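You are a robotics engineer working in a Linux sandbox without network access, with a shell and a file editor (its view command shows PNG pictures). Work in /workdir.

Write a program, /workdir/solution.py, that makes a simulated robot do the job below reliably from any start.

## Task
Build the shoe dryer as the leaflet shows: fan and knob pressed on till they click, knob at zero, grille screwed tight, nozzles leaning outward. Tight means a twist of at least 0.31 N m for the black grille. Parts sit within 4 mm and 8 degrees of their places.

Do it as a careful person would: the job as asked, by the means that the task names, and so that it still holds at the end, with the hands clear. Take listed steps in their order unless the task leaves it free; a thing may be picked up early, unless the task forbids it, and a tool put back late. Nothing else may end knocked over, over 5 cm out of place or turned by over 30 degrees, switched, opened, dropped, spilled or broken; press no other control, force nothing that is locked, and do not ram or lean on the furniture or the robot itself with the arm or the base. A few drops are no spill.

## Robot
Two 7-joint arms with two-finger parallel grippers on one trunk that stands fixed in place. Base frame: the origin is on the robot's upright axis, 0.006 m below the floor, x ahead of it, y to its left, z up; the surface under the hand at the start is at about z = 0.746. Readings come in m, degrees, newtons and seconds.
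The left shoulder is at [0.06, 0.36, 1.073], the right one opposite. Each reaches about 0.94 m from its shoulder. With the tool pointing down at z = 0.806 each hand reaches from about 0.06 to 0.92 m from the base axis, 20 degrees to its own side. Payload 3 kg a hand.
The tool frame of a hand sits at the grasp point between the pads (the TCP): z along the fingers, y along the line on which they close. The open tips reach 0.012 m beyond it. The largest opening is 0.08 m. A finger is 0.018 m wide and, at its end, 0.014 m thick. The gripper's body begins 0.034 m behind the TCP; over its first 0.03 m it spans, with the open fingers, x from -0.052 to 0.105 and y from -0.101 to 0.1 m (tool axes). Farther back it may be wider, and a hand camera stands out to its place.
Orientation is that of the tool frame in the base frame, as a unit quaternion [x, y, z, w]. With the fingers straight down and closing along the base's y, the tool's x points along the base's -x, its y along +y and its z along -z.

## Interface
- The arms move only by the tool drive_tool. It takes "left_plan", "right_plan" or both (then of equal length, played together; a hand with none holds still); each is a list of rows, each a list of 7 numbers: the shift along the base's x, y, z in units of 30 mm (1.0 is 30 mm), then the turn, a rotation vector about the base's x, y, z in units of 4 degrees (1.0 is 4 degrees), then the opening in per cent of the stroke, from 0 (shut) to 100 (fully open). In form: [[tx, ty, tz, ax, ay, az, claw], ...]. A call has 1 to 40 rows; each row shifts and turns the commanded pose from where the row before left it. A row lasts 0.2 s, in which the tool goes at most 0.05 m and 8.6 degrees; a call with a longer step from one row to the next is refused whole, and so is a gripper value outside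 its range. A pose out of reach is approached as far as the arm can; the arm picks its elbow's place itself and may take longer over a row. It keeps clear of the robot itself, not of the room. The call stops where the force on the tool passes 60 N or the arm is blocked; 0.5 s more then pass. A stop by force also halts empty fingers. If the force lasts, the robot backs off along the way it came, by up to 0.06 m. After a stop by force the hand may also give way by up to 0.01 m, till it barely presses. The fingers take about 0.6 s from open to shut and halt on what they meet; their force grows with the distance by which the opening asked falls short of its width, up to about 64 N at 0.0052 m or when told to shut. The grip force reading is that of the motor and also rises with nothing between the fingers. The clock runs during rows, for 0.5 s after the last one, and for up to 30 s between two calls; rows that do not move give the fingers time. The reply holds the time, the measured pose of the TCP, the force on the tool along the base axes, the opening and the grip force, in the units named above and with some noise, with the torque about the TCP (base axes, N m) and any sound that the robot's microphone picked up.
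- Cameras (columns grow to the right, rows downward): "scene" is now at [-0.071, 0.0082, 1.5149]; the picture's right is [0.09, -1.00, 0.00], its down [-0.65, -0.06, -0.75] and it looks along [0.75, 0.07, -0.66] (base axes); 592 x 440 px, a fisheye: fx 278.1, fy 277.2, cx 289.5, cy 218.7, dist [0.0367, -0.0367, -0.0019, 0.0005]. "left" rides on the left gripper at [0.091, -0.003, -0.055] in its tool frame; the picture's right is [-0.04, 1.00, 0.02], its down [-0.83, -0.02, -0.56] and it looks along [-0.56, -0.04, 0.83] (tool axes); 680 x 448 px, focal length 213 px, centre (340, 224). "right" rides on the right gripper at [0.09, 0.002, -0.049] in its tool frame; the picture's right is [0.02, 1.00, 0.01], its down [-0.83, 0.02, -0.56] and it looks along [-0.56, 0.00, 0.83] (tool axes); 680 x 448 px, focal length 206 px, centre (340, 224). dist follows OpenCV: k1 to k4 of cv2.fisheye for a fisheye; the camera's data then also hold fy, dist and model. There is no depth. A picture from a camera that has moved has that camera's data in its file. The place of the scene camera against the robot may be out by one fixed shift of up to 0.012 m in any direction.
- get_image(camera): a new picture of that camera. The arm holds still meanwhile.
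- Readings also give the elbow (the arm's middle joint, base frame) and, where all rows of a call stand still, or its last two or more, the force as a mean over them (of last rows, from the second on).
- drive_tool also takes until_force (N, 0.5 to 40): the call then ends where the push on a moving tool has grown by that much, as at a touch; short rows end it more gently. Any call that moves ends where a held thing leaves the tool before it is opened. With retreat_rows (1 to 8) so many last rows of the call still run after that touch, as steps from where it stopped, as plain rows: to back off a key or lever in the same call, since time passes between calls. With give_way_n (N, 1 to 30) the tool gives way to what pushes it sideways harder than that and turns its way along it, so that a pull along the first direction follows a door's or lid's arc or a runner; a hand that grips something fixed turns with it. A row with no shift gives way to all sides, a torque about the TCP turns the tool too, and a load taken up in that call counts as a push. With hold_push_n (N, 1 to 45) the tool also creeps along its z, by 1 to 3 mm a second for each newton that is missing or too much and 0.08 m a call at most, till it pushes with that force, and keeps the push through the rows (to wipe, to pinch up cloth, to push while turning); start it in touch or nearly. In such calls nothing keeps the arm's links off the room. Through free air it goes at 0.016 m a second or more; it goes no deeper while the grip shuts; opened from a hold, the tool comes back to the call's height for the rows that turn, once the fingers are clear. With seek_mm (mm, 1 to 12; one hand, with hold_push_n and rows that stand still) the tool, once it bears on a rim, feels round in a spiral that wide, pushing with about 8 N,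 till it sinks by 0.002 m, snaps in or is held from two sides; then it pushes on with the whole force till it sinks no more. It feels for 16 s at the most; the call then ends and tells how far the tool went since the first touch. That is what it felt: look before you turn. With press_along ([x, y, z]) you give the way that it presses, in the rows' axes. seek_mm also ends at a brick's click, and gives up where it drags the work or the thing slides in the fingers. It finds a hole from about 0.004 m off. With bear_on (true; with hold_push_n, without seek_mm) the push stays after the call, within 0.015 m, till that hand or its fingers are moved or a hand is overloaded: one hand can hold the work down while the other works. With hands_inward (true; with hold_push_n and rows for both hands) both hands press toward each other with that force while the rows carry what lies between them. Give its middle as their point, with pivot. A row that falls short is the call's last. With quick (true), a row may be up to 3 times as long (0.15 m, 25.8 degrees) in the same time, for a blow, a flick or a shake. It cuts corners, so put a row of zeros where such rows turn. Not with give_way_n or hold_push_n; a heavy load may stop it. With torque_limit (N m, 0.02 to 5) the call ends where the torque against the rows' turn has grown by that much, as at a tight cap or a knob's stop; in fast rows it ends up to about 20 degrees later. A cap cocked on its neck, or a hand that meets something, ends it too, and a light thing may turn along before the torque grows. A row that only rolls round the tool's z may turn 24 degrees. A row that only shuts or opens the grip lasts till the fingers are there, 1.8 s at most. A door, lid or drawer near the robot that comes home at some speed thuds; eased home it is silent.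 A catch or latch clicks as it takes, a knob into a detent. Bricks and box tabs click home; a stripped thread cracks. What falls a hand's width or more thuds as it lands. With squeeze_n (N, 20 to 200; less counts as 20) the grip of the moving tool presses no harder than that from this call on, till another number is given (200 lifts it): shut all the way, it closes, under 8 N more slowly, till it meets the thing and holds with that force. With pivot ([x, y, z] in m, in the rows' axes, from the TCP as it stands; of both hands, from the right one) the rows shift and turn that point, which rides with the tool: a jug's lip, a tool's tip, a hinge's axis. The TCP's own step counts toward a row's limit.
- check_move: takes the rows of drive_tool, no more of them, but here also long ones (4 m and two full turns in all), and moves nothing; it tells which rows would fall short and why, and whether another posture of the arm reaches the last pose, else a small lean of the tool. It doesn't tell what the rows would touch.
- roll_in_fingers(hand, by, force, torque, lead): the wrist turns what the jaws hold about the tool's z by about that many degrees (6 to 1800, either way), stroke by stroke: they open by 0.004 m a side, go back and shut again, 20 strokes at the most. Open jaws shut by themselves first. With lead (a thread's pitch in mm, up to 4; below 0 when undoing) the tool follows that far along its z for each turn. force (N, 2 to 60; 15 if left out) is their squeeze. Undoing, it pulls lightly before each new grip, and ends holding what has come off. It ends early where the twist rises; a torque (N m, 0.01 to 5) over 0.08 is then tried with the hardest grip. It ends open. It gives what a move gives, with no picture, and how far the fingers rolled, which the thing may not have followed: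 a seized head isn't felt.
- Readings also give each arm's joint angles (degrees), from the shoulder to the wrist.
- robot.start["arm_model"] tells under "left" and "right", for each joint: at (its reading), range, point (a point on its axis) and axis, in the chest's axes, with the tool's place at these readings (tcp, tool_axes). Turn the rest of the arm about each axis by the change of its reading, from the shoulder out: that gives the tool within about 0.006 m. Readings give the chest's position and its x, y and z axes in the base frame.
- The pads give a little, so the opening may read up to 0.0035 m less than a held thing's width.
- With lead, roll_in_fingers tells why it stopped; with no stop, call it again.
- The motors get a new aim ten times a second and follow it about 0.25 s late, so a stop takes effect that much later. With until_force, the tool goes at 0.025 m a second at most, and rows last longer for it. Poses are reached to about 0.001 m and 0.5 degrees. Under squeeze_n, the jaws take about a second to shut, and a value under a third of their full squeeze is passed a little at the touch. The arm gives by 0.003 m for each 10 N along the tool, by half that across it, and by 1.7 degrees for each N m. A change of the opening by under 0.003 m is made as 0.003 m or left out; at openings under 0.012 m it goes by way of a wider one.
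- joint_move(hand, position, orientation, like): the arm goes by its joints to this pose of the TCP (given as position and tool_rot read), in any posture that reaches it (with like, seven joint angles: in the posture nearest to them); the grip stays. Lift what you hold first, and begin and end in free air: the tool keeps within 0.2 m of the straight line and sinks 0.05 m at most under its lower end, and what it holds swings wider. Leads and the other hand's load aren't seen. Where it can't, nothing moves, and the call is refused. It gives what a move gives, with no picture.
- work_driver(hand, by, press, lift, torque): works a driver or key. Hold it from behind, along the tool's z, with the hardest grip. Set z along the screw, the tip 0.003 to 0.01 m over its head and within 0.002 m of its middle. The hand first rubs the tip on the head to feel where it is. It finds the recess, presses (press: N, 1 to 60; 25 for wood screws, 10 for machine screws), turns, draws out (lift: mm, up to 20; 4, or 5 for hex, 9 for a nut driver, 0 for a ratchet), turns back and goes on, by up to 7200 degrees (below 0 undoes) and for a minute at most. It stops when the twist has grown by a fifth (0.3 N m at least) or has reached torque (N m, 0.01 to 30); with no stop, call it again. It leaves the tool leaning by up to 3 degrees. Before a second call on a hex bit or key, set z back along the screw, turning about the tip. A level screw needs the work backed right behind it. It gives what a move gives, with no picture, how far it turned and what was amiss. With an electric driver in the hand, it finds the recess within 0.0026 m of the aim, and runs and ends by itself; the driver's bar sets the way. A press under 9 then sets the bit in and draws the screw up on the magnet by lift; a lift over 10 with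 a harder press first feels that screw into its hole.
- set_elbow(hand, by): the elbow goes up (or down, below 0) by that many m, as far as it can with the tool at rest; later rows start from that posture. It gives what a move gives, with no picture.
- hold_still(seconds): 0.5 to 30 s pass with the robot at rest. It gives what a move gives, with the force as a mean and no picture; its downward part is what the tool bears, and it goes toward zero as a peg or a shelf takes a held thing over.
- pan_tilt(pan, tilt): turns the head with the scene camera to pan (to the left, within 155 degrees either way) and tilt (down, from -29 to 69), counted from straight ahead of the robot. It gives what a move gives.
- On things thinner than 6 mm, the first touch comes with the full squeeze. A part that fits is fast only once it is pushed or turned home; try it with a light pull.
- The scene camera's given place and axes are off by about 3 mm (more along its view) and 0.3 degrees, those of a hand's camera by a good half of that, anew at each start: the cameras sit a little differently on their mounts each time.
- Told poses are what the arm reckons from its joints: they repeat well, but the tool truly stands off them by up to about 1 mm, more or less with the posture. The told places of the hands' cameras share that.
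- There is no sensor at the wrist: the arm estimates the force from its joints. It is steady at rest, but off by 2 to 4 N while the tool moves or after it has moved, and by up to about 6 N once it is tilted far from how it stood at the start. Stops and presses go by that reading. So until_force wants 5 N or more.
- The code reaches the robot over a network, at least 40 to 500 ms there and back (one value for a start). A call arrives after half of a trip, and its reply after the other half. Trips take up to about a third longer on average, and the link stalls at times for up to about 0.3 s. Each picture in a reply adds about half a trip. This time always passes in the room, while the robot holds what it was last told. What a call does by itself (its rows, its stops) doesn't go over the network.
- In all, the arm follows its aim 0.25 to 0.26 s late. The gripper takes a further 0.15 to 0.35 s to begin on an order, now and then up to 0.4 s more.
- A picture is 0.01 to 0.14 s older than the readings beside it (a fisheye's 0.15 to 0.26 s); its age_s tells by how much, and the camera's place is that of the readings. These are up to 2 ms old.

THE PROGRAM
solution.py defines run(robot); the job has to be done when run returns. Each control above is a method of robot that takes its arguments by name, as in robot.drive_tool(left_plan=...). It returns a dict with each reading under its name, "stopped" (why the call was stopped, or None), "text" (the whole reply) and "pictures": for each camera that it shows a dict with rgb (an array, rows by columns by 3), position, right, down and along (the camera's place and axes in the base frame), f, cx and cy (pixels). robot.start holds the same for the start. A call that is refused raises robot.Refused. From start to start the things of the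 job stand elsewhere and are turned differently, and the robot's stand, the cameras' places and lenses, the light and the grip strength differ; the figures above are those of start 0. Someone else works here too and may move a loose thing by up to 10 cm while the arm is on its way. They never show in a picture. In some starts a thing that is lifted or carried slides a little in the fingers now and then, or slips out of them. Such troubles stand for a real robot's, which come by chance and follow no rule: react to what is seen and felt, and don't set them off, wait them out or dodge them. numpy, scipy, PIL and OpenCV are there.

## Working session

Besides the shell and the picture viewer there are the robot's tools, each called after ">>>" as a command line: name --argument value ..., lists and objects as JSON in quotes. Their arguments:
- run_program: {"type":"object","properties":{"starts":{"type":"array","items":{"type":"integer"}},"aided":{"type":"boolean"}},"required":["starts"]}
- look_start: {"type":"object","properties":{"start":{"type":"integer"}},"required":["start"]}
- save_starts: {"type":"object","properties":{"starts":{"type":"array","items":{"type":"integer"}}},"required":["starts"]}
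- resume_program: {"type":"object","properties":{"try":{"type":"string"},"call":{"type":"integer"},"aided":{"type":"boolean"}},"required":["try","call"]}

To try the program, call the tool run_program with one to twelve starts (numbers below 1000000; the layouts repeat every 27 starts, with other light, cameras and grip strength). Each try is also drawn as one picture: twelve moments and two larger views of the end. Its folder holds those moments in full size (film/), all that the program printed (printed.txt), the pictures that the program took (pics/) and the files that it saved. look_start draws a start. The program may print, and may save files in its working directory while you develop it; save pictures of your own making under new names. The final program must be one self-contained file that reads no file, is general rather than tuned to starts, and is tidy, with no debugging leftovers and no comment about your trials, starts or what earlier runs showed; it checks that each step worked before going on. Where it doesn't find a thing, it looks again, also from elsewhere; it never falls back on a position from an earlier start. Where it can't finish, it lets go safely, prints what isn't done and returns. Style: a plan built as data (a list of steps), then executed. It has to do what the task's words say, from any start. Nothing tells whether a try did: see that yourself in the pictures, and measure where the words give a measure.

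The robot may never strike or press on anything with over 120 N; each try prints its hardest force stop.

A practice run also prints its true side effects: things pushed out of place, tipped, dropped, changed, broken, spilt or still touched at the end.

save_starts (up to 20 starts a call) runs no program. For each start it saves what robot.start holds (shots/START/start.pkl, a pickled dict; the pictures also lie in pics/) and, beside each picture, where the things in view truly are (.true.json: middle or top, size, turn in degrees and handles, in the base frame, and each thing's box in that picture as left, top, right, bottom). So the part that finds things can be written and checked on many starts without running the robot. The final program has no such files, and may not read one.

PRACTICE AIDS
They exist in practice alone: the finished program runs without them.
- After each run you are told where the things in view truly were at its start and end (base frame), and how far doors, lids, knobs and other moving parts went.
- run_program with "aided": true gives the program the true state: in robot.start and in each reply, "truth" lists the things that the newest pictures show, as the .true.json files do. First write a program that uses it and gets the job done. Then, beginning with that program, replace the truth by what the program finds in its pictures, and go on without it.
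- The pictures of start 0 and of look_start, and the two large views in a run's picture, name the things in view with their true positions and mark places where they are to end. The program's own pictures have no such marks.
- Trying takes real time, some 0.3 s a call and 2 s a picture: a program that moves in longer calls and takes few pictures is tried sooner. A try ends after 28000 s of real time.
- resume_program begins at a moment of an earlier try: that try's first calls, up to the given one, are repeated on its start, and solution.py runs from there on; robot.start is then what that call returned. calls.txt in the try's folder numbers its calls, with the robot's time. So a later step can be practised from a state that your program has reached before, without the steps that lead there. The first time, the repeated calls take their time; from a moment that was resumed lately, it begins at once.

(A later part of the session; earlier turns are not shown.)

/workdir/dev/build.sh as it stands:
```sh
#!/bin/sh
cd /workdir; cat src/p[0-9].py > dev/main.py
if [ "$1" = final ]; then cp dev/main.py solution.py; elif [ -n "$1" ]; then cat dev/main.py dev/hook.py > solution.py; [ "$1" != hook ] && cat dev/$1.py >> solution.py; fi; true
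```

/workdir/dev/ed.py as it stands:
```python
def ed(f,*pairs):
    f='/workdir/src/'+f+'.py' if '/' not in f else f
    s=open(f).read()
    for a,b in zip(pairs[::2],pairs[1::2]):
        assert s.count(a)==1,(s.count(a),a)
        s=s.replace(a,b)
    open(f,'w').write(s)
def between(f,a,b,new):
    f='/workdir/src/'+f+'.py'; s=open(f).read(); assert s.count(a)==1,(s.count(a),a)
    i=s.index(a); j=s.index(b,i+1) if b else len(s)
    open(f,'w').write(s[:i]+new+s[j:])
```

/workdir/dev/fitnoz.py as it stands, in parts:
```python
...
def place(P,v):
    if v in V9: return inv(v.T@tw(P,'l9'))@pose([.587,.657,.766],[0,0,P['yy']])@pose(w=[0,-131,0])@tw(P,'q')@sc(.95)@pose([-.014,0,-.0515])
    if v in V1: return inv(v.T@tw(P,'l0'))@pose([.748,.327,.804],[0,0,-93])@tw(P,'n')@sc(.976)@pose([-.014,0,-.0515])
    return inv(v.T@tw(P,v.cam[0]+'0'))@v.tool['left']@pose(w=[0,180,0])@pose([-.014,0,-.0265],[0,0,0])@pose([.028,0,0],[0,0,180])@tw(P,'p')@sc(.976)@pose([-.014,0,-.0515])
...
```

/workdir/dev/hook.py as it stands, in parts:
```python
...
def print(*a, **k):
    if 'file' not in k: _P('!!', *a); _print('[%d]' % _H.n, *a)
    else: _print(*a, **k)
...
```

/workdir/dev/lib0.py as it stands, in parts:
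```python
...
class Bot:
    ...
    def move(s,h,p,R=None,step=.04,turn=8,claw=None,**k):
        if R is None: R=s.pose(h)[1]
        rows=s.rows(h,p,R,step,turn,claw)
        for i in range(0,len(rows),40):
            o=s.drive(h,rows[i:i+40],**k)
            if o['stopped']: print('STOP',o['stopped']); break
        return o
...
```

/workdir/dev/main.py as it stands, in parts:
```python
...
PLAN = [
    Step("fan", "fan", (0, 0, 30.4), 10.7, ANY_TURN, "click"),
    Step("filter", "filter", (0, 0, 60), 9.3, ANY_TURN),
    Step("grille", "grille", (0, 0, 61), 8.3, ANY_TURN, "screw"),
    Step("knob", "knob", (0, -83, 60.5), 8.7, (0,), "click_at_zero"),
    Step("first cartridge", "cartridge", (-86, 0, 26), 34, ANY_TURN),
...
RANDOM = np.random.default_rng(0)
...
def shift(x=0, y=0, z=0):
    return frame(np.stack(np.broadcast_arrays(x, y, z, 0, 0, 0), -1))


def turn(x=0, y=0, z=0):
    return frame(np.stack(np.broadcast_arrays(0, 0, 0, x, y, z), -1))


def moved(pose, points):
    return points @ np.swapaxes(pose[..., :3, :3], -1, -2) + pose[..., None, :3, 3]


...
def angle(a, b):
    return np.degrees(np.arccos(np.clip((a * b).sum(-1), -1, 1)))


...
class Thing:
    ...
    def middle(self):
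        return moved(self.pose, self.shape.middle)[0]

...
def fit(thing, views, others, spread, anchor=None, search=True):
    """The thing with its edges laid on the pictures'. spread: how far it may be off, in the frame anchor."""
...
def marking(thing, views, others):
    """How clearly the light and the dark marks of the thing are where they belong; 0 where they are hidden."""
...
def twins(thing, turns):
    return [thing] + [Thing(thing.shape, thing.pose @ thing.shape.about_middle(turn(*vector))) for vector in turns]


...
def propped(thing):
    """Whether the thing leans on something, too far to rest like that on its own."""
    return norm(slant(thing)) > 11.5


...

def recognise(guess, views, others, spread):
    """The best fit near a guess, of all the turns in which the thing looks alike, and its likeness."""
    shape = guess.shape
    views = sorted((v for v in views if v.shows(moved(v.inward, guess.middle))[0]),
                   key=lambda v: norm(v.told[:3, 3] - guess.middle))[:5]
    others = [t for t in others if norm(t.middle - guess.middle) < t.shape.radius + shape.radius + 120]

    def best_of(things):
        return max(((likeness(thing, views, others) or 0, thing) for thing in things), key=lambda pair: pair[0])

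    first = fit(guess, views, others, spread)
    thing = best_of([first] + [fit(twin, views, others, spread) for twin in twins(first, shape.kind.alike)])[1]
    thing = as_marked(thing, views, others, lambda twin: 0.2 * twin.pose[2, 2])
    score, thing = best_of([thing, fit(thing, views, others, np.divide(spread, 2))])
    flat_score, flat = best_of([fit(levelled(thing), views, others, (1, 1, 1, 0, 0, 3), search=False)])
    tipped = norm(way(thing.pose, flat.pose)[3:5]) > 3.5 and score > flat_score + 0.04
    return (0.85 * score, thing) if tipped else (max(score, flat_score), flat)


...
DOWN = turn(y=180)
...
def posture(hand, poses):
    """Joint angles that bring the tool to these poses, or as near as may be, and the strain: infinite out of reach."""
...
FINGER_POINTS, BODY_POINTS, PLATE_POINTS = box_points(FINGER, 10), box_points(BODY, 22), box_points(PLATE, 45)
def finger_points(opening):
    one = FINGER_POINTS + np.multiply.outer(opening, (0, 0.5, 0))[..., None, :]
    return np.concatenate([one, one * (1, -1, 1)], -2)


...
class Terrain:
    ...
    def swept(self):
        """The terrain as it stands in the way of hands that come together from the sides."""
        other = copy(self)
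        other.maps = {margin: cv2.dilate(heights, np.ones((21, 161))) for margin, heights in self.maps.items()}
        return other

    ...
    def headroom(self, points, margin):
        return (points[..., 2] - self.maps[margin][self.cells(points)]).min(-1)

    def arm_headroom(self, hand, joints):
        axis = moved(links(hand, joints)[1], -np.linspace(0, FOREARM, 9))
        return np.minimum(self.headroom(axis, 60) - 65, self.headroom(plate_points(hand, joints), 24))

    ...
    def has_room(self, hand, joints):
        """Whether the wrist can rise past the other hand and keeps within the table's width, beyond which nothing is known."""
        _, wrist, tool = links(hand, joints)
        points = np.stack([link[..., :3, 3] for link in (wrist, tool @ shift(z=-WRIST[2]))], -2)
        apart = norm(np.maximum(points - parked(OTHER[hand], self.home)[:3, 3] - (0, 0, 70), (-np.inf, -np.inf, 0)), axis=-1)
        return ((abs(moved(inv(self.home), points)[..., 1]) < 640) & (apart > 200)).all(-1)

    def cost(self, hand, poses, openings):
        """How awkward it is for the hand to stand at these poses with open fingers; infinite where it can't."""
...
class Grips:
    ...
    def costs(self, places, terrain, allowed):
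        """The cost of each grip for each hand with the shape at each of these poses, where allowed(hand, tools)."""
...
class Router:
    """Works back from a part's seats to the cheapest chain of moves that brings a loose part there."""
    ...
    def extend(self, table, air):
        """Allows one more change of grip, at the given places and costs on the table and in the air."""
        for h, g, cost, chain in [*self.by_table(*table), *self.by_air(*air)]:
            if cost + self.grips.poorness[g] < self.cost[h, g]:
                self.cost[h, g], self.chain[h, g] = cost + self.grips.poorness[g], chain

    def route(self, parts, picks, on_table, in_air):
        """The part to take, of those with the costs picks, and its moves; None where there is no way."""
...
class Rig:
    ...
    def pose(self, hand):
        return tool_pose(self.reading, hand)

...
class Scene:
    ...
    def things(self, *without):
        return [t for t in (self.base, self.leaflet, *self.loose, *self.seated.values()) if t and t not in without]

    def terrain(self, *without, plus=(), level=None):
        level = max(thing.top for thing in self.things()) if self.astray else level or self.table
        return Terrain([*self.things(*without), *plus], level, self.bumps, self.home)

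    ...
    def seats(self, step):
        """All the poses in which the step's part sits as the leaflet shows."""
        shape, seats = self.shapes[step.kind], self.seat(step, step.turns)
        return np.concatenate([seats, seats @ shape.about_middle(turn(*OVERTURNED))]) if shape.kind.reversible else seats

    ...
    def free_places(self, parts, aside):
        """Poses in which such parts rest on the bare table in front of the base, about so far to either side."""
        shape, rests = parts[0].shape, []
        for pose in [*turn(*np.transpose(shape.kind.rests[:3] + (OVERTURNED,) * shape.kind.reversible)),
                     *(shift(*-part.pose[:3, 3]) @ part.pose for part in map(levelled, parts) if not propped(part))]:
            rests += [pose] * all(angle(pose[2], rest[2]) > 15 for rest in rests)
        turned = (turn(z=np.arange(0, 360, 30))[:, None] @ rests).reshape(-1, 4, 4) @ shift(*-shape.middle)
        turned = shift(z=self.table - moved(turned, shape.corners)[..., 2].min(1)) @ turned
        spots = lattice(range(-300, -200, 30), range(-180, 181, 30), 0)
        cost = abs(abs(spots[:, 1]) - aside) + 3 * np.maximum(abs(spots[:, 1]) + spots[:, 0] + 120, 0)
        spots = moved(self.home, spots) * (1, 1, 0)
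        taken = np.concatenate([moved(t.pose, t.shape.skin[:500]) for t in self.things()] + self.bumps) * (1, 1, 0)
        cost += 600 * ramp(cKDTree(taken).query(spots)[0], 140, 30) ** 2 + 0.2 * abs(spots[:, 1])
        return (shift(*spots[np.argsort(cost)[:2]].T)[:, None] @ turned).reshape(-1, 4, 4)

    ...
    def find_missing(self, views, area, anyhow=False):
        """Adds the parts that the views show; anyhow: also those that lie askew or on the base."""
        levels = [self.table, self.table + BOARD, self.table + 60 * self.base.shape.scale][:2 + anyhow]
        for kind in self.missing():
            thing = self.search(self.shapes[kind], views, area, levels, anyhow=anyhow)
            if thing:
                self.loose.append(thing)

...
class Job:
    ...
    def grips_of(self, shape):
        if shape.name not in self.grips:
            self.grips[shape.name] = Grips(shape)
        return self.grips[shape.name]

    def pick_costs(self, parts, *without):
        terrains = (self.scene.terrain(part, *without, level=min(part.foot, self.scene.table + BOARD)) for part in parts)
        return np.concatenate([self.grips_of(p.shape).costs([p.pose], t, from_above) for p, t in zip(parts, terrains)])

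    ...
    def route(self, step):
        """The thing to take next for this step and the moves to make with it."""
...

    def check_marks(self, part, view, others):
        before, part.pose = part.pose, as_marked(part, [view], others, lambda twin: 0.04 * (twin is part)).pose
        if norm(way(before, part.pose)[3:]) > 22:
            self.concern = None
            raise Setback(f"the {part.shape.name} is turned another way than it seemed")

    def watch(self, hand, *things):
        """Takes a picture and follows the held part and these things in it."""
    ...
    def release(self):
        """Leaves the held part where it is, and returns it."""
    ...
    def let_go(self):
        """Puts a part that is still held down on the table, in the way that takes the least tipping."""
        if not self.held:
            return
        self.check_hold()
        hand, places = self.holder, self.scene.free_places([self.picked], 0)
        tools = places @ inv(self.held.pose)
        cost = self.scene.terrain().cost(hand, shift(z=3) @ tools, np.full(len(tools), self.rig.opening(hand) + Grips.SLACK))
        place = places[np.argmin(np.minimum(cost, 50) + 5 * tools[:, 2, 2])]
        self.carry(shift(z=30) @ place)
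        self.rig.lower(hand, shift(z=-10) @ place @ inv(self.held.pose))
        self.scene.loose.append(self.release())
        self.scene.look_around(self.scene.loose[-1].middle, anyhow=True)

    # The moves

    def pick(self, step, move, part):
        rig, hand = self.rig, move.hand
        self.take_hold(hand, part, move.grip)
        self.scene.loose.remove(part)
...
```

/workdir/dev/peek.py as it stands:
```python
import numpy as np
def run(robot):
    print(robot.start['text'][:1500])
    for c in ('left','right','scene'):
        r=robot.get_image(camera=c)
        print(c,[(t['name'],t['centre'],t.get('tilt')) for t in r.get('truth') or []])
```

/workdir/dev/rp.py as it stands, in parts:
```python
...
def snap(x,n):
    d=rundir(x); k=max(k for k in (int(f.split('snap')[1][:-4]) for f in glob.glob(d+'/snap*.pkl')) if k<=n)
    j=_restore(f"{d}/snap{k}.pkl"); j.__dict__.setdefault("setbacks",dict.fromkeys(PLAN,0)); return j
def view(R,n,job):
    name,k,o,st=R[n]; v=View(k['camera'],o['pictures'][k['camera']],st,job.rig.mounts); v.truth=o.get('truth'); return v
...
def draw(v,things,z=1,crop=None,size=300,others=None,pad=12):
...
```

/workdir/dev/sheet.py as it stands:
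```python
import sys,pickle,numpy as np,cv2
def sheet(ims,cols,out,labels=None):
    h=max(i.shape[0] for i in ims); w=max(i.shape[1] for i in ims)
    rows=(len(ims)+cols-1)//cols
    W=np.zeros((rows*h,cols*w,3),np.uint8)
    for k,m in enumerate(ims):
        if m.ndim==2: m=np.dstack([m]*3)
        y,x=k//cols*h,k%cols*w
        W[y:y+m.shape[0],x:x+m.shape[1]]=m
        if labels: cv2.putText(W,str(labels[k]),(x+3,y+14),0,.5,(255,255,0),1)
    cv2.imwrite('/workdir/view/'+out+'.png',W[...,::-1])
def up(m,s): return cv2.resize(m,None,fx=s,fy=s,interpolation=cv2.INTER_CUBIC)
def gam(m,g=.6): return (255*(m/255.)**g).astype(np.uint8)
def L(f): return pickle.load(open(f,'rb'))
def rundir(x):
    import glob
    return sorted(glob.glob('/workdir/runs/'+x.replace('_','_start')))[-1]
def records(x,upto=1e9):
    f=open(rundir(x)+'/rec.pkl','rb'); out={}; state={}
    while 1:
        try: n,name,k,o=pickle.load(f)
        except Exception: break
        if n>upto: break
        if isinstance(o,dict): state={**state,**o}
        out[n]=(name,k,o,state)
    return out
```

View /workdir/view/a.png

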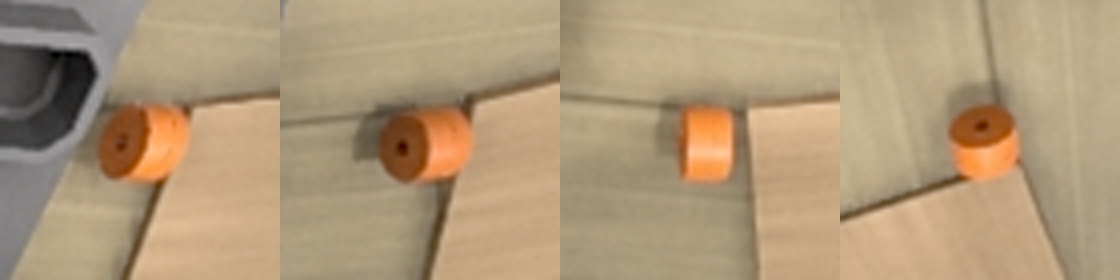

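```bash
cd /workdir/dev; cat > k1.py <<'E'
from rp import *
R=records('087_295'); j=snap('087_295',343); sc=j.scene
vs=[view(R,m,j) for m in (350,352,355)]; sc.find_missing(vs,((350,750),(200,600)),True)
p=[t for t in sc.loose if t.shape.name=='knob'][0]; g=j.grips_of(p.shape); step=PLAN[3]
print(np.round(p.pose,2),p.foot-sc.table,len(g.poses))
pk=j.pick_costs([p]); print('picks',(pk<np.inf).sum(2),pk.min(), np.unique(g.widths[(pk[0]<np.inf).any(0)].round(),return_counts=True))
r=Router(g,'insert',sc.seats(step),sc.terrain()); print('insert',(r.cost<np.inf).sum(1))
turns = Rotation.random(400, random_state=RANDOM).as_rotvec(degrees=True)
heights = np.linspace(sc.table + 210, max(sc.table + 210, *(t.top + 90 for t in sc.things())), len(turns))
in_air = shift(450, np.clip(sc.home[1, 3] / 2, -50, 120), heights) @ turn(*turns.T) @ shift(*-p.shape.middle)
on=sc.free_places([p],0); print(len(on),np.unique(on[:,2,:3].round(2),axis=0))
st=[(on,g.costs(on,r.terrain,from_above)),(in_air,g.costs(in_air,r.terrain.swept(),from_own_side))]
for k in range(4):
    r.extend(*st); print(k,(r.cost<np.inf).sum(1),(pk+r.cost).min(), [(st[0][1][i*1]+r.cost).min().round(1) for i in range(4)])
for i in np.flatnonzero((pk[0]<np.inf).any(0))[::4]: print(i,g.poses[i][:3,2].round(2),g.poses[i][:3,1].round(2),g.poses[i][:3,3].round(),pk[0,:,i].round(1),r.cost[:,i].round(1))
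E
time python3 k1.py
```

```text
[[  0.87  -0.48  -0.13 549.16]
 [  0.02  -0.23   0.97 386.34]
 [ -0.49  -0.85  -0.19 745.5 ]
 [  0.     0.     0.     1.  ]] -1.1592483326337515 1440
picks [[22  0]] 0.27170329823050743 (array([27.]), array([22]))
insert [45 63]
72 [[ 0.  0. -1.]
 [ 0.  0.  1.]
 [ 0.  1.  0.]]
0 [247 295] inf [np.float64(1.0), np.float64(inf), np.float64(13.5), np.float64(1.4)]
1 [271 337] inf [np.float64(1.0), np.float64(inf), np.float64(13.5), np.float64(1.4)]
2 [271 337] inf [np.float64(1.0), np.float64(inf), np.float64(13.5), np.float64(1.4)]
3 [271 337] inf [np.float64(1.0), np.float64(inf), np.float64(13.5), np.float64(1.4)]
81 [ 0.49  0.85 -0.17] [-0.87  0.5   0.  ] [-3. -5. 11.] [0.6 inf] [inf inf]
314 [ 0.5   0.87 -0.  ] [ 0.87 -0.5   0.  ] [-3. -5. 10.] [1.1 inf] [inf inf]
513 [ 0.49  0.85 -0.17] [-0.87  0.5   0.  ] [-3. -5. 13.] [0.6 inf] [inf inf]
746 [ 0.5   0.87 -0.  ] [ 0.87 -0.5   0.  ] [-3. -5. 12.] [1.1 inf] [inf inf]
946 [ 0.47  0.81 -0.34] [-0.87  0.5   0.  ] [-3. -5.  6.] [0.3 inf] [inf inf]
1180 [0.47 0.81 0.34] [ 0.87 -0.5   0.  ] [-3. -5.  2.] [1.4 inf] [inf inf]
real	0m22.348s
user	0m21.638s
sys	0m0.477s
```

```bash
cd /workdir/dev; cat why.py; cat >> k1.py <<'E'
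pickle.dump((p.pose,),open('/tmp/knobpose.pkl','wb'))
lean=angle(g.poses[:,:3,2],DOWN[:3,2]) if False else np.degrees(np.arccos(-g.poses[:,2,2]))
r0=Router(g,'insert',sc.seats(step),sc.terrain())
print('insert leans',np.unique(lean[(r0.cost<np.inf).any(0)].round(),return_counts=True))
print('routed leans',np.unique(lean[(r.cost<np.inf).any(0)].round(),return_counts=True))
c=st[0][1]
for i in range(3): print('table rest',i,np.unique(lean[(c[i::3]<np.inf).any((0,1))].round(),return_counts=True),(c[i::3]+r.cost).min((1,2)).round())
t=sc.terrain(p,level=p.foot)
for i in range(72,108):
    T=p.pose@g.poses[i]
    if T[2,2]<-.25:
        jn,cs=posture('left',T); print(i,lean[i].round(),T[:3,2].round(2),jn.round(),cs.round(1),'fing',t.headroom(moved(T,finger_points(g.openings[i])),2).round(1),'body',t.headroom(moved(T,BODY_POINTS),6).round(),'arm',t.arm_headroom('left',jn).round(),t.has_room('left',jn))
E
python3 k1.py | tail -32
```

```text
"""why.py RUN_S CALL: explains the routing at a snapshot"""
from rp import *
from rp import _H
np.set_printoptions(precision=0,suppress=True)
def why(j,P,t,g,hands=HANDS):
    for h in hands:
        T=(np.reshape(P,(-1,1,4,4))@g.poses).reshape(-1,4,4); op=np.tile(g.openings,len(T)//len(g.poses)); a=from_above(h,T); q,c=posture(h,T); r=a&(c<np.inf)
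        f=t.headroom(moved(T,finger_points(op)),2)>.5; b=t.headroom(moved(T,BODY_POINTS),6)>3; arm=t.arm_headroom(h,q)>0; w=t.has_room(h,q)
        print('    ',h,'above',a.sum(),'clear',(a&f&b).sum(),'reach',r.sum(),'fing',(r&f).sum(),'body',(r&b).sum(),'both',(r&f&b).sum(),'arm',(r&f&b&arm).sum(),'wall',(r&f&b&arm&w).sum())
if __name__=='__main__':
    j=snap(sys.argv[1],int(sys.argv[2])); sc=j.scene; st=j.next_step(); g=j.grips_of(sc.shapes[st.kind])
    print(st.name,'base',sc.base.middle,'leaflet',sc.leaflet and sc.leaflet.pose[:3,3],'bumps',len(sc.bumps)); print(*[f'{t.shape.name[:5]}{t.middle}' for t in sc.loose]); why(j,sc.seat(st,st.turns),sc.terrain(),g)
    for p in sc.loose:
        if p.shape.name==st.kind:
            print('  ',p.middle,j.pick_costs([p]).min()); why(j,p.pose,sc.terrain(p,level=min(p.foot,sc.table+8)),g)
            print('   way',[(t.shape.name,t.middle,j.pick_costs([t]).min().round(1)) for t in j.in_the_way([p])])
 [ 0.  0.  1.]
 [ 0.  1.  0.]]
0 [247 295] inf [np.float64(1.0), np.float64(inf), np.float64(13.5), np.float64(1.4)]
1 [271 337] inf [np.float64(1.0), np.float64(inf), np.float64(13.5), np.float64(1.4)]
2 [271 337] inf [np.float64(1.0), np.float64(inf), np.float64(13.5), np.float64(1.4)]
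3 [271 337] inf [np.float64(1.0), np.float64(inf), np.float64(13.5), np.float64(1.4)]
81 [ 0.49  0.85 -0.17] [-0.87  0.5   0.  ] [-3. -5. 11.] [0.6 inf] [inf inf]
314 [ 0.5   0.87 -0.  ] [ 0.87 -0.5   0.  ] [-3. -5. 10.] [1.1 inf] [inf inf]
513 [ 0.49  0.85 -0.17] [-0.87  0.5   0.  ] [-3. -5. 13.] [0.6 inf] [inf inf]
746 [ 0.5   0.87 -0.  ] [ 0.87 -0.5   0.  ] [-3. -5. 12.] [1.1 inf] [inf inf]
946 [ 0.47  0.81 -0.34] [-0.87  0.5   0.  ] [-3. -5.  6.] [0.3 inf] [inf inf]
1180 [0.47 0.81 0.34] [ 0.87 -0.5   0.  ] [-3. -5.  2.] [1.4 inf] [inf inf]
insert leans (array([ 0., 10., 20., 30., 40., 50., 60., 70.]), array([12, 24, 16,  8,  7,  2,  1,  1]))
routed leans (array([  0.,  10.,  20.,  30.,  40.,  50.,  60.,  70., 140., 150., 160., 170., 180.]), array([24, 48, 48, 26, 16,  2,  1,  1, 12, 42, 48, 48, 24]))
table rest 0 (array([ 0., 10., 20., 30., 40.]), array([24, 48, 48, 24, 12])) [1. 1. 2. 1. 1. 1. 1. 2. 1. 1. 1. 1. 0. 1. 1. 0. 1. 1. 0. 1. 1. 0. 1. 1.]
table rest 1 (array([ 50.,  60.,  70.,  80.,  90., 100., 110., 120., 130.]), array([ 3,  3,  6,  6, 36,  6,  6,  3,  3])) [inf inf inf inf inf inf inf inf inf inf inf inf inf inf inf inf inf inf inf inf inf inf inf inf]
table rest 2 (array([140., 150., 160., 170., 180.]), array([12, 12, 24, 24, 12])) [14. 13. 14. 13. 14. 14. 14. 13. 13. 13. 14. 14. 13. 14. 13. 13. 13. 13. 13. 14. 13. 13. 14. 13.]
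72 170.0 [-0.13  0.93 -0.36] [-16.  47. 112.  61.  78. 199.] 1.4 fing 2.8 body -143.0 arm 6.0 True
73 160.0 [-0.12  0.85 -0.51] [-13.  42. 117.  60.  68. 201.] 1.5 fing 2.6 body -134.0 arm 31.0 True
74 150.0 [-0.1   0.75 -0.66] [ -9.  38. 121.  59.  58. 204.] inf fing 2.7 body -116.0 arm 52.0 True
75 140.0 [-0.09  0.62 -0.78] [ -5.  34. 125.  56.  48. 208.] inf fing 3.1 body -98.0 arm 67.0 True
76 130.0 [-0.07  0.48 -0.87] [ -1.  32. 128.  52.  37. 214.] inf fing 3.8 body -78.0 arm 86.0 True
77 120.0 [-0.05  0.32 -0.95] [  3.  30. 131.  45.  28. 223.] inf fing 4.8 body -58.0 arm 92.0 True
78 110.0 [-0.02  0.16 -0.99] [   5.   30.  134.   29.   19. -120.] inf fing 6.1 body -38.0 arm 97.0 True
79 100.0 [-0.   -0.02 -1.  ] [  4.  29. 136.  -4.  15. -90.] inf fing 7.3 body -19.0 arm 99.0 True
80 90.0 [ 0.02 -0.19 -0.98] [  3.  30. 134. -36.  19. -60.] 0.9 fing 5.8 body -2.0 arm 125.0 True
81 80.0 [ 0.05 -0.35 -0.93] [  6.  30. 132. -52.  27. -44.] 0.5 fing 4.6 body 33.0 arm 139.0 True
82 70.0 [ 0.07 -0.51 -0.86] [ 10.  32. 129. -59.  37. -34.] 0.3 fing 3.6 body 22.0 arm 169.0 True
83 60.0 [ 0.09 -0.65 -0.76] [ 14.  34. 127. -63.  47. -28.] 0.2 fing 3.0 body 10.0 arm 161.0 True
84 50.0 [ 0.1  -0.77 -0.63] [ 18.  37. 123. -66.  57. -23.] 0.2 fing 2.6 body -1.0 arm 146.0 True
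85 40.0 [ 0.12 -0.87 -0.49] [ 22.  41. 120. -67.  67. -20.] 0.2 fing 2.6 body -12.0 arm 124.0 True
86 30.0 [ 0.13 -0.94 -0.33] [ 25.  46. 115. -68.  77. -18.] 0.2 fing 2.9 body -22.0 arm 83.0 True
```

```bash
cd /workdir; sed -n 296,365p src/p2.py; sed -n 60,97p src/p1.py
```

```text
            mounts[hand] = mounts[hand] @ frame(correction)
    return base


def measured_anew(base, views):
    """The base and the cameras calibrated from scratch, from a guess whose size and pose may be well off."""
    views[0].mounts.update(dict.fromkeys(HANDS, np.eye(4)))
    fits = [recognise(Thing(Shape("base", scale), base.pose), views, [], (9, 9, 9, 0, 0, 3)) for scale in (0.93, 0.96, 0.99)]
    return calibrate(max(fits, key=lambda pair: pair[0])[1], views, [])


def sightings(shape, views, known, area, levels, tumbled=False):
    """Poses over the area and on one of the levels at which all views show the shape's colour, the best first."""
    plain = ("white", "paper", "grey", "black")
    confusing = [t for t in known if t.shape.kind.colour in (plain if shape.kind.colour in plain else shape.kind.colour)]
    evidence = []
    for view in views:
        colour = view.colours[shape.kind.colour]
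        weight = np.where(view.covered(known), colour, 1) * ~view.covered(confusing)
        weight[[0, -1]] = weight[:, [0, -1]] = 0
        evidence.append(np.dstack([colour * weight, weight]))

    def filled(points):
        total = sum(view.sample(image, moved(view.inward, points.reshape(-1, 3))) for view, image in zip(views, evidence))
        return ((total[:, 0] / (total[:, 1] + 0.5)) ** 3).reshape(points.shape[:-1])

    def dropped(poses, level):
        poses[:, 2, 3] = level - (poses[:, 2, :3] @ shape.corners.T).min(1)
        return poses, filled(moved(poses, shape.core)).mean(1) - filled(moved(poses, shape.halo)).mean(1)

    count, kept, brood = 1440, 24, 12
    seeds = lattice(*(np.arange(low, high, 7) for low, high in area), min(levels) + np.array([15, 40, 75]))
    chance = filled(seeds) ** 2 + 1e-12
    seeds = seeds[RANDOM.choice(len(seeds), count, p=chance / chance.sum())]
    rests = RANDOM.normal(0, 90, (count, 3)) if tumbled else np.resize(shape.kind.rests, (count, 3))
    poses = shift(*seeds.T) @ turn(z=shape.kind.swing * RANDOM.uniform(-1, 1, count)) @ turn(*rests.T) @ shift(*-shape.middle)
    level = RANDOM.choice(levels, count)
    poses, merit = dropped(poses, level)
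    best = merit.reshape(-1, kept).argmax(0) * kept + np.arange(kept)
    poses, level = poses[best], np.repeat(level[best], brood)
    for width in (1, 1, 0.7, 0.5, 0.35, 0.25, 0.15):
        spread = width * np.array([shape.radius / 7, shape.radius / 7, 0, 20 * tumbled, 20 * tumbled, 25])
        changes = RANDOM.normal(0, spread, (kept, brood, 6))
        changes[:, 0] = 0
        middles = shift(*moved(poses, shape.middle[None]).T).swapaxes(0, 1)
        poses, merit = dropped((middles @ frame(changes) @ inv(middles) @ poses[:, None]).reshape(-1, 4, 4), level)
        best = merit.reshape(kept, brood).argmax(1) + brood * np.arange(kept)
        poses, merit = poses[best], merit[best]
    found = []
    for k in np.argsort(-merit):
        body = moved(poses[k], shape.core)
        if merit[k] > max(0.03, 0.4 * merit.max()) and all(
                cKDTree(moved(t.pose, shape.skin[:1500])).query(body)[0].mean() > shape.radius / 12 for t in found):
            found.append(Thing(shape, poses[k]))
    return found


def slant(thing):
    """The turn that tips the thing into the nearest way in which it rests on a table."""
    ups = turn(*np.transpose(thing.shape.kind.rests))[:, 2, :3] @ thing.pose[:3, :3].T
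    up = max((*ups, *-ups), key=lambda axis: axis[2])
    tip = np.cross(up, (0, 0, 1))
    return tip * angle(up, np.eye(3)[2]) / (norm(tip) + 1e-12)


def propped(thing):
    """Whether the thing leans on something, too far to rest like that on its own."""
    return norm(slant(thing)) > 11.5


def frame(change):
    """Poses from rows of three shifts and a rotation vector."""
    change = np.asarray(change, float)
    pose = np.tile(np.eye(4), change.shape[:-1] + (1, 1))
    turned = Rotation.from_rotvec(change[..., 3:].reshape(-1, 3), degrees=True).as_matrix()
    pose[..., :3, :3] = turned.reshape(change.shape[:-1] + (3, 3))
    pose[..., :3, 3] = change[..., :3]
    return pose


def shift(x=0, y=0, z=0):
    return frame(np.stack(np.broadcast_arrays(x, y, z, 0, 0, 0), -1))


def turn(x=0, y=0, z=0):
    return frame(np.stack(np.broadcast_arrays(0, 0, 0, x, y, z), -1))


def moved(pose, points):
    return points @ np.swapaxes(pose[..., :3, :3], -1, -2) + pose[..., None, :3, 3]


def way(start, end):
    """The shift and the rotation vector, in base axes, that lead from one pose to another."""
    turned = Rotation.from_matrix(end[..., :3, :3] @ np.swapaxes(start[..., :3, :3], -1, -2))
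    return np.concatenate([(end - start)[..., :3, 3], turned.as_rotvec(degrees=True)], -1)


def nudged(pose, change):
    """The pose after a shift and a turn about its own origin, both in base axes."""
    origin = shift(*np.moveaxis(pose[..., :3, 3], -1, 0))
    return origin @ frame(change) @ inv(origin) @ pose


def angle(a, b):
    return np.degrees(np.arccos(np.clip((a * b).sum(-1), -1, 1)))
```

```bash
cd /workdir/dev; python3 - <<'E'
from ed import *
ed('p2','''def recognise(guess''','''def nearly_upright(pose):
    """The pose's turn after tipping it up, by the shortest way, to where a squat thing settles upright by itself."""
    tip = np.cross(pose[:3, 2], (0, 0, 1))
    return turn(*tip / norm(tip) * (angle(pose[:3, 2], np.eye(3)[2]) - 25)) @ shift(*-pose[:3, 3]) @ pose


def recognise(guess''')
ed('p4','''        turned = (turn(z=np.arange(0, 360, 30))''','''        if shape.middle[2] < 0.6 * shape.radius and abs(parts[0].pose[2, 2]) < 0.8:
            rests += map(nearly_upright, (parts[0].pose, turn(90)))
        turned = (turn(z=np.arange(0, 360, 30))''',
'''        self.scene.loose.append(self.release())
        part.pose = shift(z=part.foot - self.scene.table if part.foot > self.scene.table + 4 else 0) @ move.place
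        expected = part.middle
        self.watch(hand, part)
        if norm(part.middle - expected) > 4:
''','''        self.release()
        part.pose = shift(z=part.foot - self.scene.table if part.foot > self.scene.table + 4 else 0) @ move.place
        expected, settles = part.middle, propped(part)
        if not settles:
            self.scene.loose.append(part)
            self.watch(hand, part)
        if settles or norm(part.middle - expected) > 4:
''','''    def check_marks(self, part, view, others):
''','''    def check_marks(self, part, view, others):
        if part.shape.name == "knob" and abs(part.pose[2, 2]) < 0.96:
            return
''')
E
./build.sh r; sed -i 's/^pickle.dump.*/raise SystemExit/' k1.py; python3 k1.py | tail -14; echo "
j.setbacks[step]=1; print([(m.action,m.hand,m.grip,m.place[2,2].round(2)) for m in j.route(step)[1]])" > /tmp/x; python3 - <<'E'
exec(open('k1.py').read().split('pk=')[0]+open('/tmp/x').read())
E
```

```text
 [ 0.    0.   -1.  ]
 [ 0.    0.    1.  ]
 [ 0.    0.42  0.91]
 [ 0.    1.    0.  ]]
0 [297 349] inf [np.float64(1.0), np.float64(9.7), np.float64(13.5), np.float64(2.7)]
1 [361 459] inf [np.float64(1.0), np.float64(9.7), np.float64(13.5), np.float64(2.7)]
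2 [361 459] inf [np.float64(1.0), np.float64(9.7), np.float64(13.5), np.float64(2.7)]
3 [361 459] inf [np.float64(1.0), np.float64(9.7), np.float64(13.5), np.float64(2.7)]
81 [ 0.49  0.85 -0.17] [-0.87  0.5   0.  ] [-3. -5. 11.] [0.6 inf] [inf inf]
314 [ 0.5   0.87 -0.  ] [ 0.87 -0.5   0.  ] [-3. -5. 10.] [1.1 inf] [inf inf]
513 [ 0.49  0.85 -0.17] [-0.87  0.5   0.  ] [-3. -5. 13.] [0.6 inf] [inf inf]
746 [ 0.5   0.87 -0.  ] [ 0.87 -0.5   0.  ] [-3. -5. 12.] [1.1 inf] [inf inf]
946 [ 0.47  0.81 -0.34] [-0.87  0.5   0.  ] [-3. -5.  6.] [0.3 inf] [inf inf]
1180 [0.47 0.81 0.34] [ 0.87 -0.5   0.  ] [-3. -5.  2.] [1.4 inf] [inf inf]
[[  0.87  -0.48  -0.13 549.16]
 [  0.02  -0.23   0.97 386.34]
 [ -0.49  -0.85  -0.19 745.5 ]
 [  0.     0.     0.     1.  ]] -1.1592483326337515 1440Traceback (most recent call last):
  File "<stdin>", line 1, in <module>
  File "<string>", line 7, in <module>
  File "/workdir/dev/main.py", line 1519, in route
    return router.route(parts, self.pick_costs(parts), on_table, in_air) or self.make_room(parts)
                                                                            ~~~~~~~~~~~~~~^^^^^^^
  File "/workdir/dev/main.py", line 1530, in make_room
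    raise Setback("no hand can bring the part to its seat")
rp.Setback: no hand can bring the part to its seat
```

>>> resume_program --try "083_start295" --call 215 --aided true

```text
start 295: the program ran to its end; ended at 796 s after 216 calls; force stops 0; side effects: none; picture: runs/088_start295/film.png
truly, at the start (base frame, m): shoe dryer base middle [0.646, 0.284, 0.77], turned -81.0 degrees; short black duct middle [0.779, 0.012, 0.777], turned -50.0 degrees; teal nozzle middle [0.711, 0.676, 0.789], turned 111.0 degrees; short black duct middle [0.794, 0.106, 0.777], turned 137.0 degrees; teal nozzle middle [0.643, 0.651, 0.789], turned 111.0 degrees; long white duct middle [0.851, -0.049, 0.805], turned -173.0 degrees; teal nozzle middle [0.752, 0.568, 0.789], turned -69.0 degrees; long white duct middle [0.832, -0.169, 0.744], turned -175.0 degrees; teal nozzle middle [0.684, 0.543, 0.789], turned -69.0 degrees; yellow charcoal cartridge middle [0.856, 0.06, 0.755], turned 69.0 degrees; yellow charcoal cartridge middle [0.612, -0.091, 0.762], turned -80.0 degrees; blue filter middle [0.473, 0.607, 0.747], turned -110.0 degrees; white fan wheel middle [0.622, 0.017, 0.752], turned -80.0 degrees; black grille middle [0.42, 0.489, 0.747], turned -80.0 degrees; orange timer knob middle [0.579, 0.623, 0.748], turned 63.0 degrees; duct board middle [0.704, -0.008, 0.741], turned -80.0 degrees
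truly, at the end (base frame, m): 
[331] knob: no hand can bring the part to its seat
[344] knob: no hand can bring the part to its seat
[392] knob: the fingers met something on the way down
[415] knob: the knob is turned another way than it seemed
[431] knob: the knob is turned another way than it seemed
```

```bash
cd /workdir/dev; python3 - <<'E'
from ed import *
between('p2','def nearly_upright','def recognise','''def leaning(pose, lean):
    """The pose's turn after tipping it, by the shortest way, till its z axis leans by so much."""
    tip = np.cross(pose[:3, 2], (0, 0, 1))
    return turn(*tip / norm(tip) * (angle(pose[:3, 2], np.eye(3)[2]) - lean)) @ shift(*-pose[:3, 3]) @ pose


''')
ed('p4','''        if shape.middle[2] < 0.6 * shape.radius and abs(parts[0].pose[2, 2]) < 0.8:
            rests += map(nearly_upright, (parts[0].pose, turn(90)))
''','''        if shape.middle[2] < 0.6 * shape.radius and abs(parts[0].pose[2, 2]) < 0.8:  # a squat part rights itself from a lean
            rests += [leaning(parts[0].pose, 40), leaning(parts[0].pose, 90), turn(40)]
''')
E
./build.sh r; time python3 - <<'E'
exec(open('k1.py').read().split('pk=')[0]+open('/tmp/x').read())
import time
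for roll,yaw in ((0,0),(15,40),(7,100),(22,200),(10,290)):
    p.pose=shift(548,395,sc.table+13)@turn(z=yaw)@turn(90)@turn(z=roll)@shift(*-p.shape.middle); t=time.time()
    if p not in sc.loose: sc.loose.append(p)
    try: print(roll,yaw,[(m.action,m.hand,int(m.grip),float(m.place[2,2].round(2))) for m in j.route(step)[1]],round(time.time()-t))
    except Setback as e: print(roll,yaw,e)
E
grep -E "ROUTE|!!|search|follow knob|short" ../runs/088_start295/log.txt | cut -c1-140 | tail -22
```

```text
[[  0.87  -0.48  -0.13 549.16]
 [  0.02  -0.23   0.97 386.34]
 [ -0.49  -0.85  -0.19 745.5 ]
 [  0.     0.     0.     1.  ]] -1.1592483326337515 1440
[('pick', 'left', np.int64(83), np.float64(-0.19)), ('set_down', 'left', 83, np.float64(0.77))]
0 0 [('pick', 'left', 766, 0.0), ('set_down', 'left', 766, 0.77)] 6
15 40 [('pick', 'left', 1413, 0.0), ('set_down', 'left', 1413, -0.0)] 9
7 100 [('pick', 'left', 1409, 0.0), ('set_down', 'left', 1409, 0.0)] 6
22 200 no hand can bring the part to its seat
10 290 [('pick', 'left', 1300, 0.0), ('set_down', 'left', 1300, 0.0)] 6
      follow knob 0.73 [ 0.  -0.3 -0.   0.   0.   0.3] err [-0.  -0.4  0.1] yaw 3 tilt 99.3/99 
      follow knob 0.07 [0. 0. 0. 0. 0. 0.]  LOST
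      search knob (array([555.7, 400.3, 739.3]), '')
  ROUTE knob [555.7 400.3 739.3] pick left g1113 lean20 hand_over right g125 lean66 insert right g125 lean0
      follow knob 0.72 [-0.   0.2 -0.1 -0.   0.   0.1]  
      short 4.5
      short 4.5
      follow knob 0.71 [ 0.2  0.5 -0.2 -0.  -0.  -0.3]  
!! knob: the fingers met something on the way down
      follow knob 0.86 [-0.5 -0.7 -0.   0.  -0.  -0. ]  
  ROUTE knob [555.4 400.2 739. ] pick left g867 lean40 hand_over right g125 lean54 insert right g125 lean0
      follow knob 0.85 [ 0.6 -0.2  0.   0.  -0.  -0.1]  
      short 6.1
      short 6.2
      follow knob 0.87 [-0.2 -0.  -0.   0.  -0.   0.1]  
!! knob: the knob is turned another way than it seemed
  ROUTE knob [555.8 400.  739. ] pick left g867 lean40 hand_over right g125 lean46 insert right g125 lean0
      follow knob 0.85 [ 0.1  0.5  0.   0.   0.  -0. ]  
      short 5.8
      short 5.8
      follow knob 0.82 [ 0.1  0.  -0.   0.   0.   0.1]  
!! knob: the knob is turned another way than it seemed
real	0m59.118s
user	0m58.145s
sys	0m0.793s
```

```bash
cd /workdir/dev; grep -E " img |!!" ../runs/088_start295/log.txt | tail -9 | cut -c1-60; python3 - <<'E'
from rp import *
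R=records('088_295'); ims=[];lab=[]
for n in [n for n in R if R[n][0]=='get_image' and n>405]:
    j=snap('088_295',415); v=view(R,n,j); k=[t for t in j.scene.loose if t.shape.name=='knob'][0]; o=j.scene.things(k)
    k=fit(k,[v],o,(2.5,2.5,.6,.3,.3,4)); m=np.array([marking(t,[v],o) for t in twins(k,k.shape.kind.told_apart)])
    print(n,k.pose[2,2].round(2),'self',m[0].round(2),'same',m[1:36].min().round(2),m[1:36].max().round(2),'flipped',m[36:].max().round(2))
    ims.append(draw(v,[],crop=k,size=200,pad=30)); lab.append(n)
sheet(ims,len(ims),'a',lab)
E
```

```text
  401 img left look_around/look_at/look
  403 img left look_around/look_at/look
  406 img left look_around/look_at/look
  410 img left approach/watch/look
  414 img left approach/watch/look
!! knob: the knob is turned another way than it seemed
  426 img left approach/watch/look
  430 img left approach/watch/look
!! knob: the knob is turned another way than it seemed
406 -1.0 self 0.54 same 0.52 0.56 flipped -0.05
410 -1.0 self 2.75 same 2.72 2.76 flipped -0.04
414 -1.0 self 2.53 same 2.45 2.54 flipped 0.1
426 -1.0 self 2.21 same 2.21 2.22 flipped -0.06
430 -1.0 self 1.91 same 1.9 1.95 flipped -0.0
```

View /workdir/view/a.png

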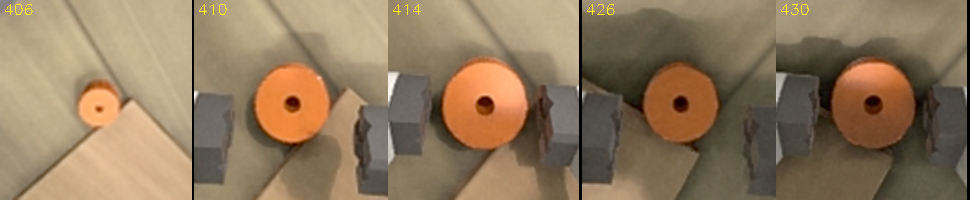

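```bash
cd /workdir/dev; python3 - <<'E'
from ed import *
ed('p4','''        if part.shape.name == "knob" and abs(part.pose[2, 2]) < 0.96:
''','''        """Turns the part by its marks. The knob's pointer counts only once the knob is upright."""
        if part.shape.name == "knob" and part.pose[2, 2] < 0.96:
''')
E
./build.sh r
```

```text
(no output)
```

>>> resume_program --try "083_start295" --call 215 --aided true

```text
start 295: the program ran to its end; ended at 553 s after 111 calls; force stops 0; side effects: none; picture: runs/089_start295/film.png
truly, at the start (base frame, m): shoe dryer base middle [0.646, 0.284, 0.77], turned -81.0 degrees; short black duct middle [0.779, 0.012, 0.777], turned -50.0 degrees; teal nozzle middle [0.711, 0.676, 0.789], turned 111.0 degrees; short black duct middle [0.794, 0.106, 0.777], turned 137.0 degrees; teal nozzle middle [0.643, 0.651, 0.789], turned 111.0 degrees; long white duct middle [0.851, -0.049, 0.805], turned -173.0 degrees; teal nozzle middle [0.752, 0.568, 0.789], turned -69.0 degrees; long white duct middle [0.832, -0.169, 0.744], turned -175.0 degrees; teal nozzle middle [0.684, 0.543, 0.789], turned -69.0 degrees; yellow charcoal cartridge middle [0.856, 0.06, 0.755], turned 69.0 degrees; yellow charcoal cartridge middle [0.612, -0.091, 0.762], turned -80.0 degrees; blue filter middle [0.473, 0.607, 0.747], turned -110.0 degrees; white fan wheel middle [0.622, 0.017, 0.752], turned -80.0 degrees; black grille middle [0.42, 0.489, 0.747], turned -80.0 degrees; orange timer knob middle [0.579, 0.623, 0.748], turned 63.0 degrees; duct board middle [0.704, -0.008, 0.741], turned -80.0 degrees
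truly, at the end (base frame, m): shoe dryer base middle [0.645, 0.284, 0.77], turned -81.0 degrees; short black duct middle [0.779, 0.012, 0.777], turned -50.0 degrees; teal nozzle middle [0.711, 0.676, 0.789], turned 111.0 degrees; short black duct middle [0.794, 0.106, 0.777], turned 137.0 degrees; teal nozzle middle [0.643, 0.651, 0.789], turned 111.0 degrees; long white duct middle [0.851, -0.049, 0.805], turned -173.0 degrees; teal nozzle middle [0.752, 0.569, 0.789], turned -69.0 degrees; long white duct middle [0.832, -0.169, 0.744], turned -175.0 degrees; teal nozzle middle [0.684, 0.543, 0.789], turned -69.0 degrees; yellow charcoal cartridge middle [0.856, 0.06, 0.755], turned 69.0 degrees; yellow charcoal cartridge middle [0.612, -0.091, 0.762], turned -80.0 degrees; blue filter middle [0.646, 0.284, 0.795], turned -143.0 degrees; black grille middle [0.645, 0.284, 0.804], turned 95.0 degrees; orange timer knob middle [0.567, 0.271, 0.796], turned -81.0 degrees; duct board middle [0.704, -0.008, 0.741], turned -80.0 degrees; nozzle board middle [0.623, 0.581, 0.742], turned -69.0 degrees
```

```bash
cd /workdir/dev; grep -E "ROUTE|!!|search|short|STEP" ../runs/089_start295/log.txt | cut -c1-140 | tail -32; cp peek.py ../solution.py; sed -i 's/print(robot.start.*/print([(k,v) for k,v in robot.start.items() if k.startswith("left")])/; s/^        print(c,/    print(c,/' ../solution.py
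```

```text
== STEP knob 1 call 215 t 0 cpu 0
      search knob (array([547.3, 395.5, 744.7]), '')
  ROUTE knob [547.3 395.5 744.7] pick left g515 lean37 set_down left g515 lean20
      short -0.2
      short 7.7
      search knob (array([381.5, 237.6, 739.4]), 'err [-0.5 -0.4  0.4] yaw 3 tilt 0.0/0')
  ROUTE knob [381.5 237.6 739.4] pick right g342 lean10 insert right g342 lean10
      short -0.4
      short 8.2
      short 1.8
```

>>> resume_program --try "083_start260" --call 684 --aided true

```text
start 260: the program ran to its end; ended at 1279 s after 3 calls; force stops 0; side effects: the hand isn't clear of dryer nozzle1; picture: runs/090_start260/film.png
truly, at the start (base frame, m): shoe dryer base middle [0.7, 0.027, 0.778], turned -98.0 degrees; short black duct middle [0.84, -0.372, 0.753], turned -106.0 degrees; teal nozzle middle [0.842, 0.375, 0.796], turned 80.0 degrees; short black duct middle [0.813, -0.194, 0.784], turned -94.0 degrees; teal nozzle middle [0.771, 0.388, 0.796], turned 80.0 degrees; long white duct middle [0.788, -0.267, 0.812], turned 28.0 degrees; teal nozzle middle [0.822, 0.263, 0.796], turned -100.0 degrees; long white duct middle [0.724, -0.354, 0.812], turned 100.0 degrees; teal nozzle middle [0.751, 0.276, 0.796], turned -100.0 degrees; yellow charcoal cartridge middle [0.732, -0.296, 0.77], turned 36.0 degrees; yellow charcoal cartridge middle [0.562, -0.303, 0.77], turned -98.0 degrees; blue filter middle [0.696, 0.439, 0.755], turned 35.0 degrees; white fan wheel middle [0.604, -0.205, 0.76], turned -98.0 degrees; black grille middle [0.607, 0.243, 0.764], turned 42.0 degrees; orange timer knob middle [0.692, 0.361, 0.756], turned 33.0 degrees; duct board middle [0.673, -0.252, 0.749], turned -98.0 degrees
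truly, at the end (base frame, m): shoe dryer base middle [0.665, 0.012, 0.778], turned -91.0 degrees; short black duct middle [0.593, -0.067, 0.833], turned 89.0 degrees; teal nozzle middle [0.593, -0.079, 0.9], turned -91.0 degrees; short black duct middle [0.595, 0.094, 0.833], turned -92.0 degrees; teal nozzle middle [0.737, 0.104, 0.956], turned 90.0 degrees; long white duct middle [0.737, 0.091, 0.861], turned 90.0 degrees; teal nozzle middle [0.871, 0.238, 0.796], turned -90.0 degrees; long white duct middle [0.735, -0.069, 0.861], turned 89.0 degrees; teal nozzle middle [0.735, -0.082, 0.956], turned -91.0 degrees; yellow charcoal cartridge middle [0.663, -0.069, 0.787], turned -70.0 degrees; yellow charcoal cartridge middle [0.666, 0.092, 0.787], turned -33.0 degrees; blue filter middle [0.665, 0.013, 0.803], turned 84.0 degrees; black grille middle [0.665, 0.012, 0.812], turned 15.0 degrees; orange timer knob middle [0.587, 0.013, 0.804], turned -91.0 degrees; shoe dryer leaflet middle [1.011, 0.142, 0.872], turned -96.0 degrees; nozzle board middle [0.756, 0.295, 0.75], turned -90.0 degrees
[('left_position', [0.7856, 0.0759, 0.9962]), ('left_tool_rot', [-0.268, 0.915, 0.146, 0.265]), ('left_contact_force', [0.8, -1.3, -2.4]), ('left_torque', [0.23, -0.12, -0.08]), ('left_gripper_width', 0.0316), ('left_gripper_force', 0.0), ('left_joint angles', [37.5, 42.5, -14.4, 73.8, -28.7, 56.9, 74.6]), ('left_elbow', [0.2892, 0.2098, 1.252]), ("left joints allow a turn about the tool's z of", [290.0, -70.0])]
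scene [('shoe dryer base', [0.665, 0.012, 0.778], 0), ('short black duct', [0.593, -0.067, 0.833], 180), ('teal nozzle', [0.593, -0.079, 0.9], 0), ('short black duct', [0.595, 0.094, 0.833], 0), ('teal nozzle', [0.737, 0.104, 0.956], 0), ('long white duct', [0.737, 0.091, 0.861], 0), ('teal nozzle', [0.871, 0.238, 0.796], 0), ('long white duct', [0.735, -0.069, 0.861], 0), ('teal nozzle', [0.735, -0.082, 0.956], 0), ('yellow charcoal cartridge', [0.663, -0.069, 0.787], 0), ('yellow charcoal cartridge', [0.666, 0.092, 0.787], 0), ('blue filter', [0.665, 0.013, 0.803], 0), ('black grille', [0.665, 0.012, 0.812], 0), ('orange timer knob', [0.587, 0.013, 0.804], 0), ('shoe dryer leaflet', [1.011, 0.142, 0.872], 0), ('nozzle board', [0.756, 0.295, 0.75], 0)]
```

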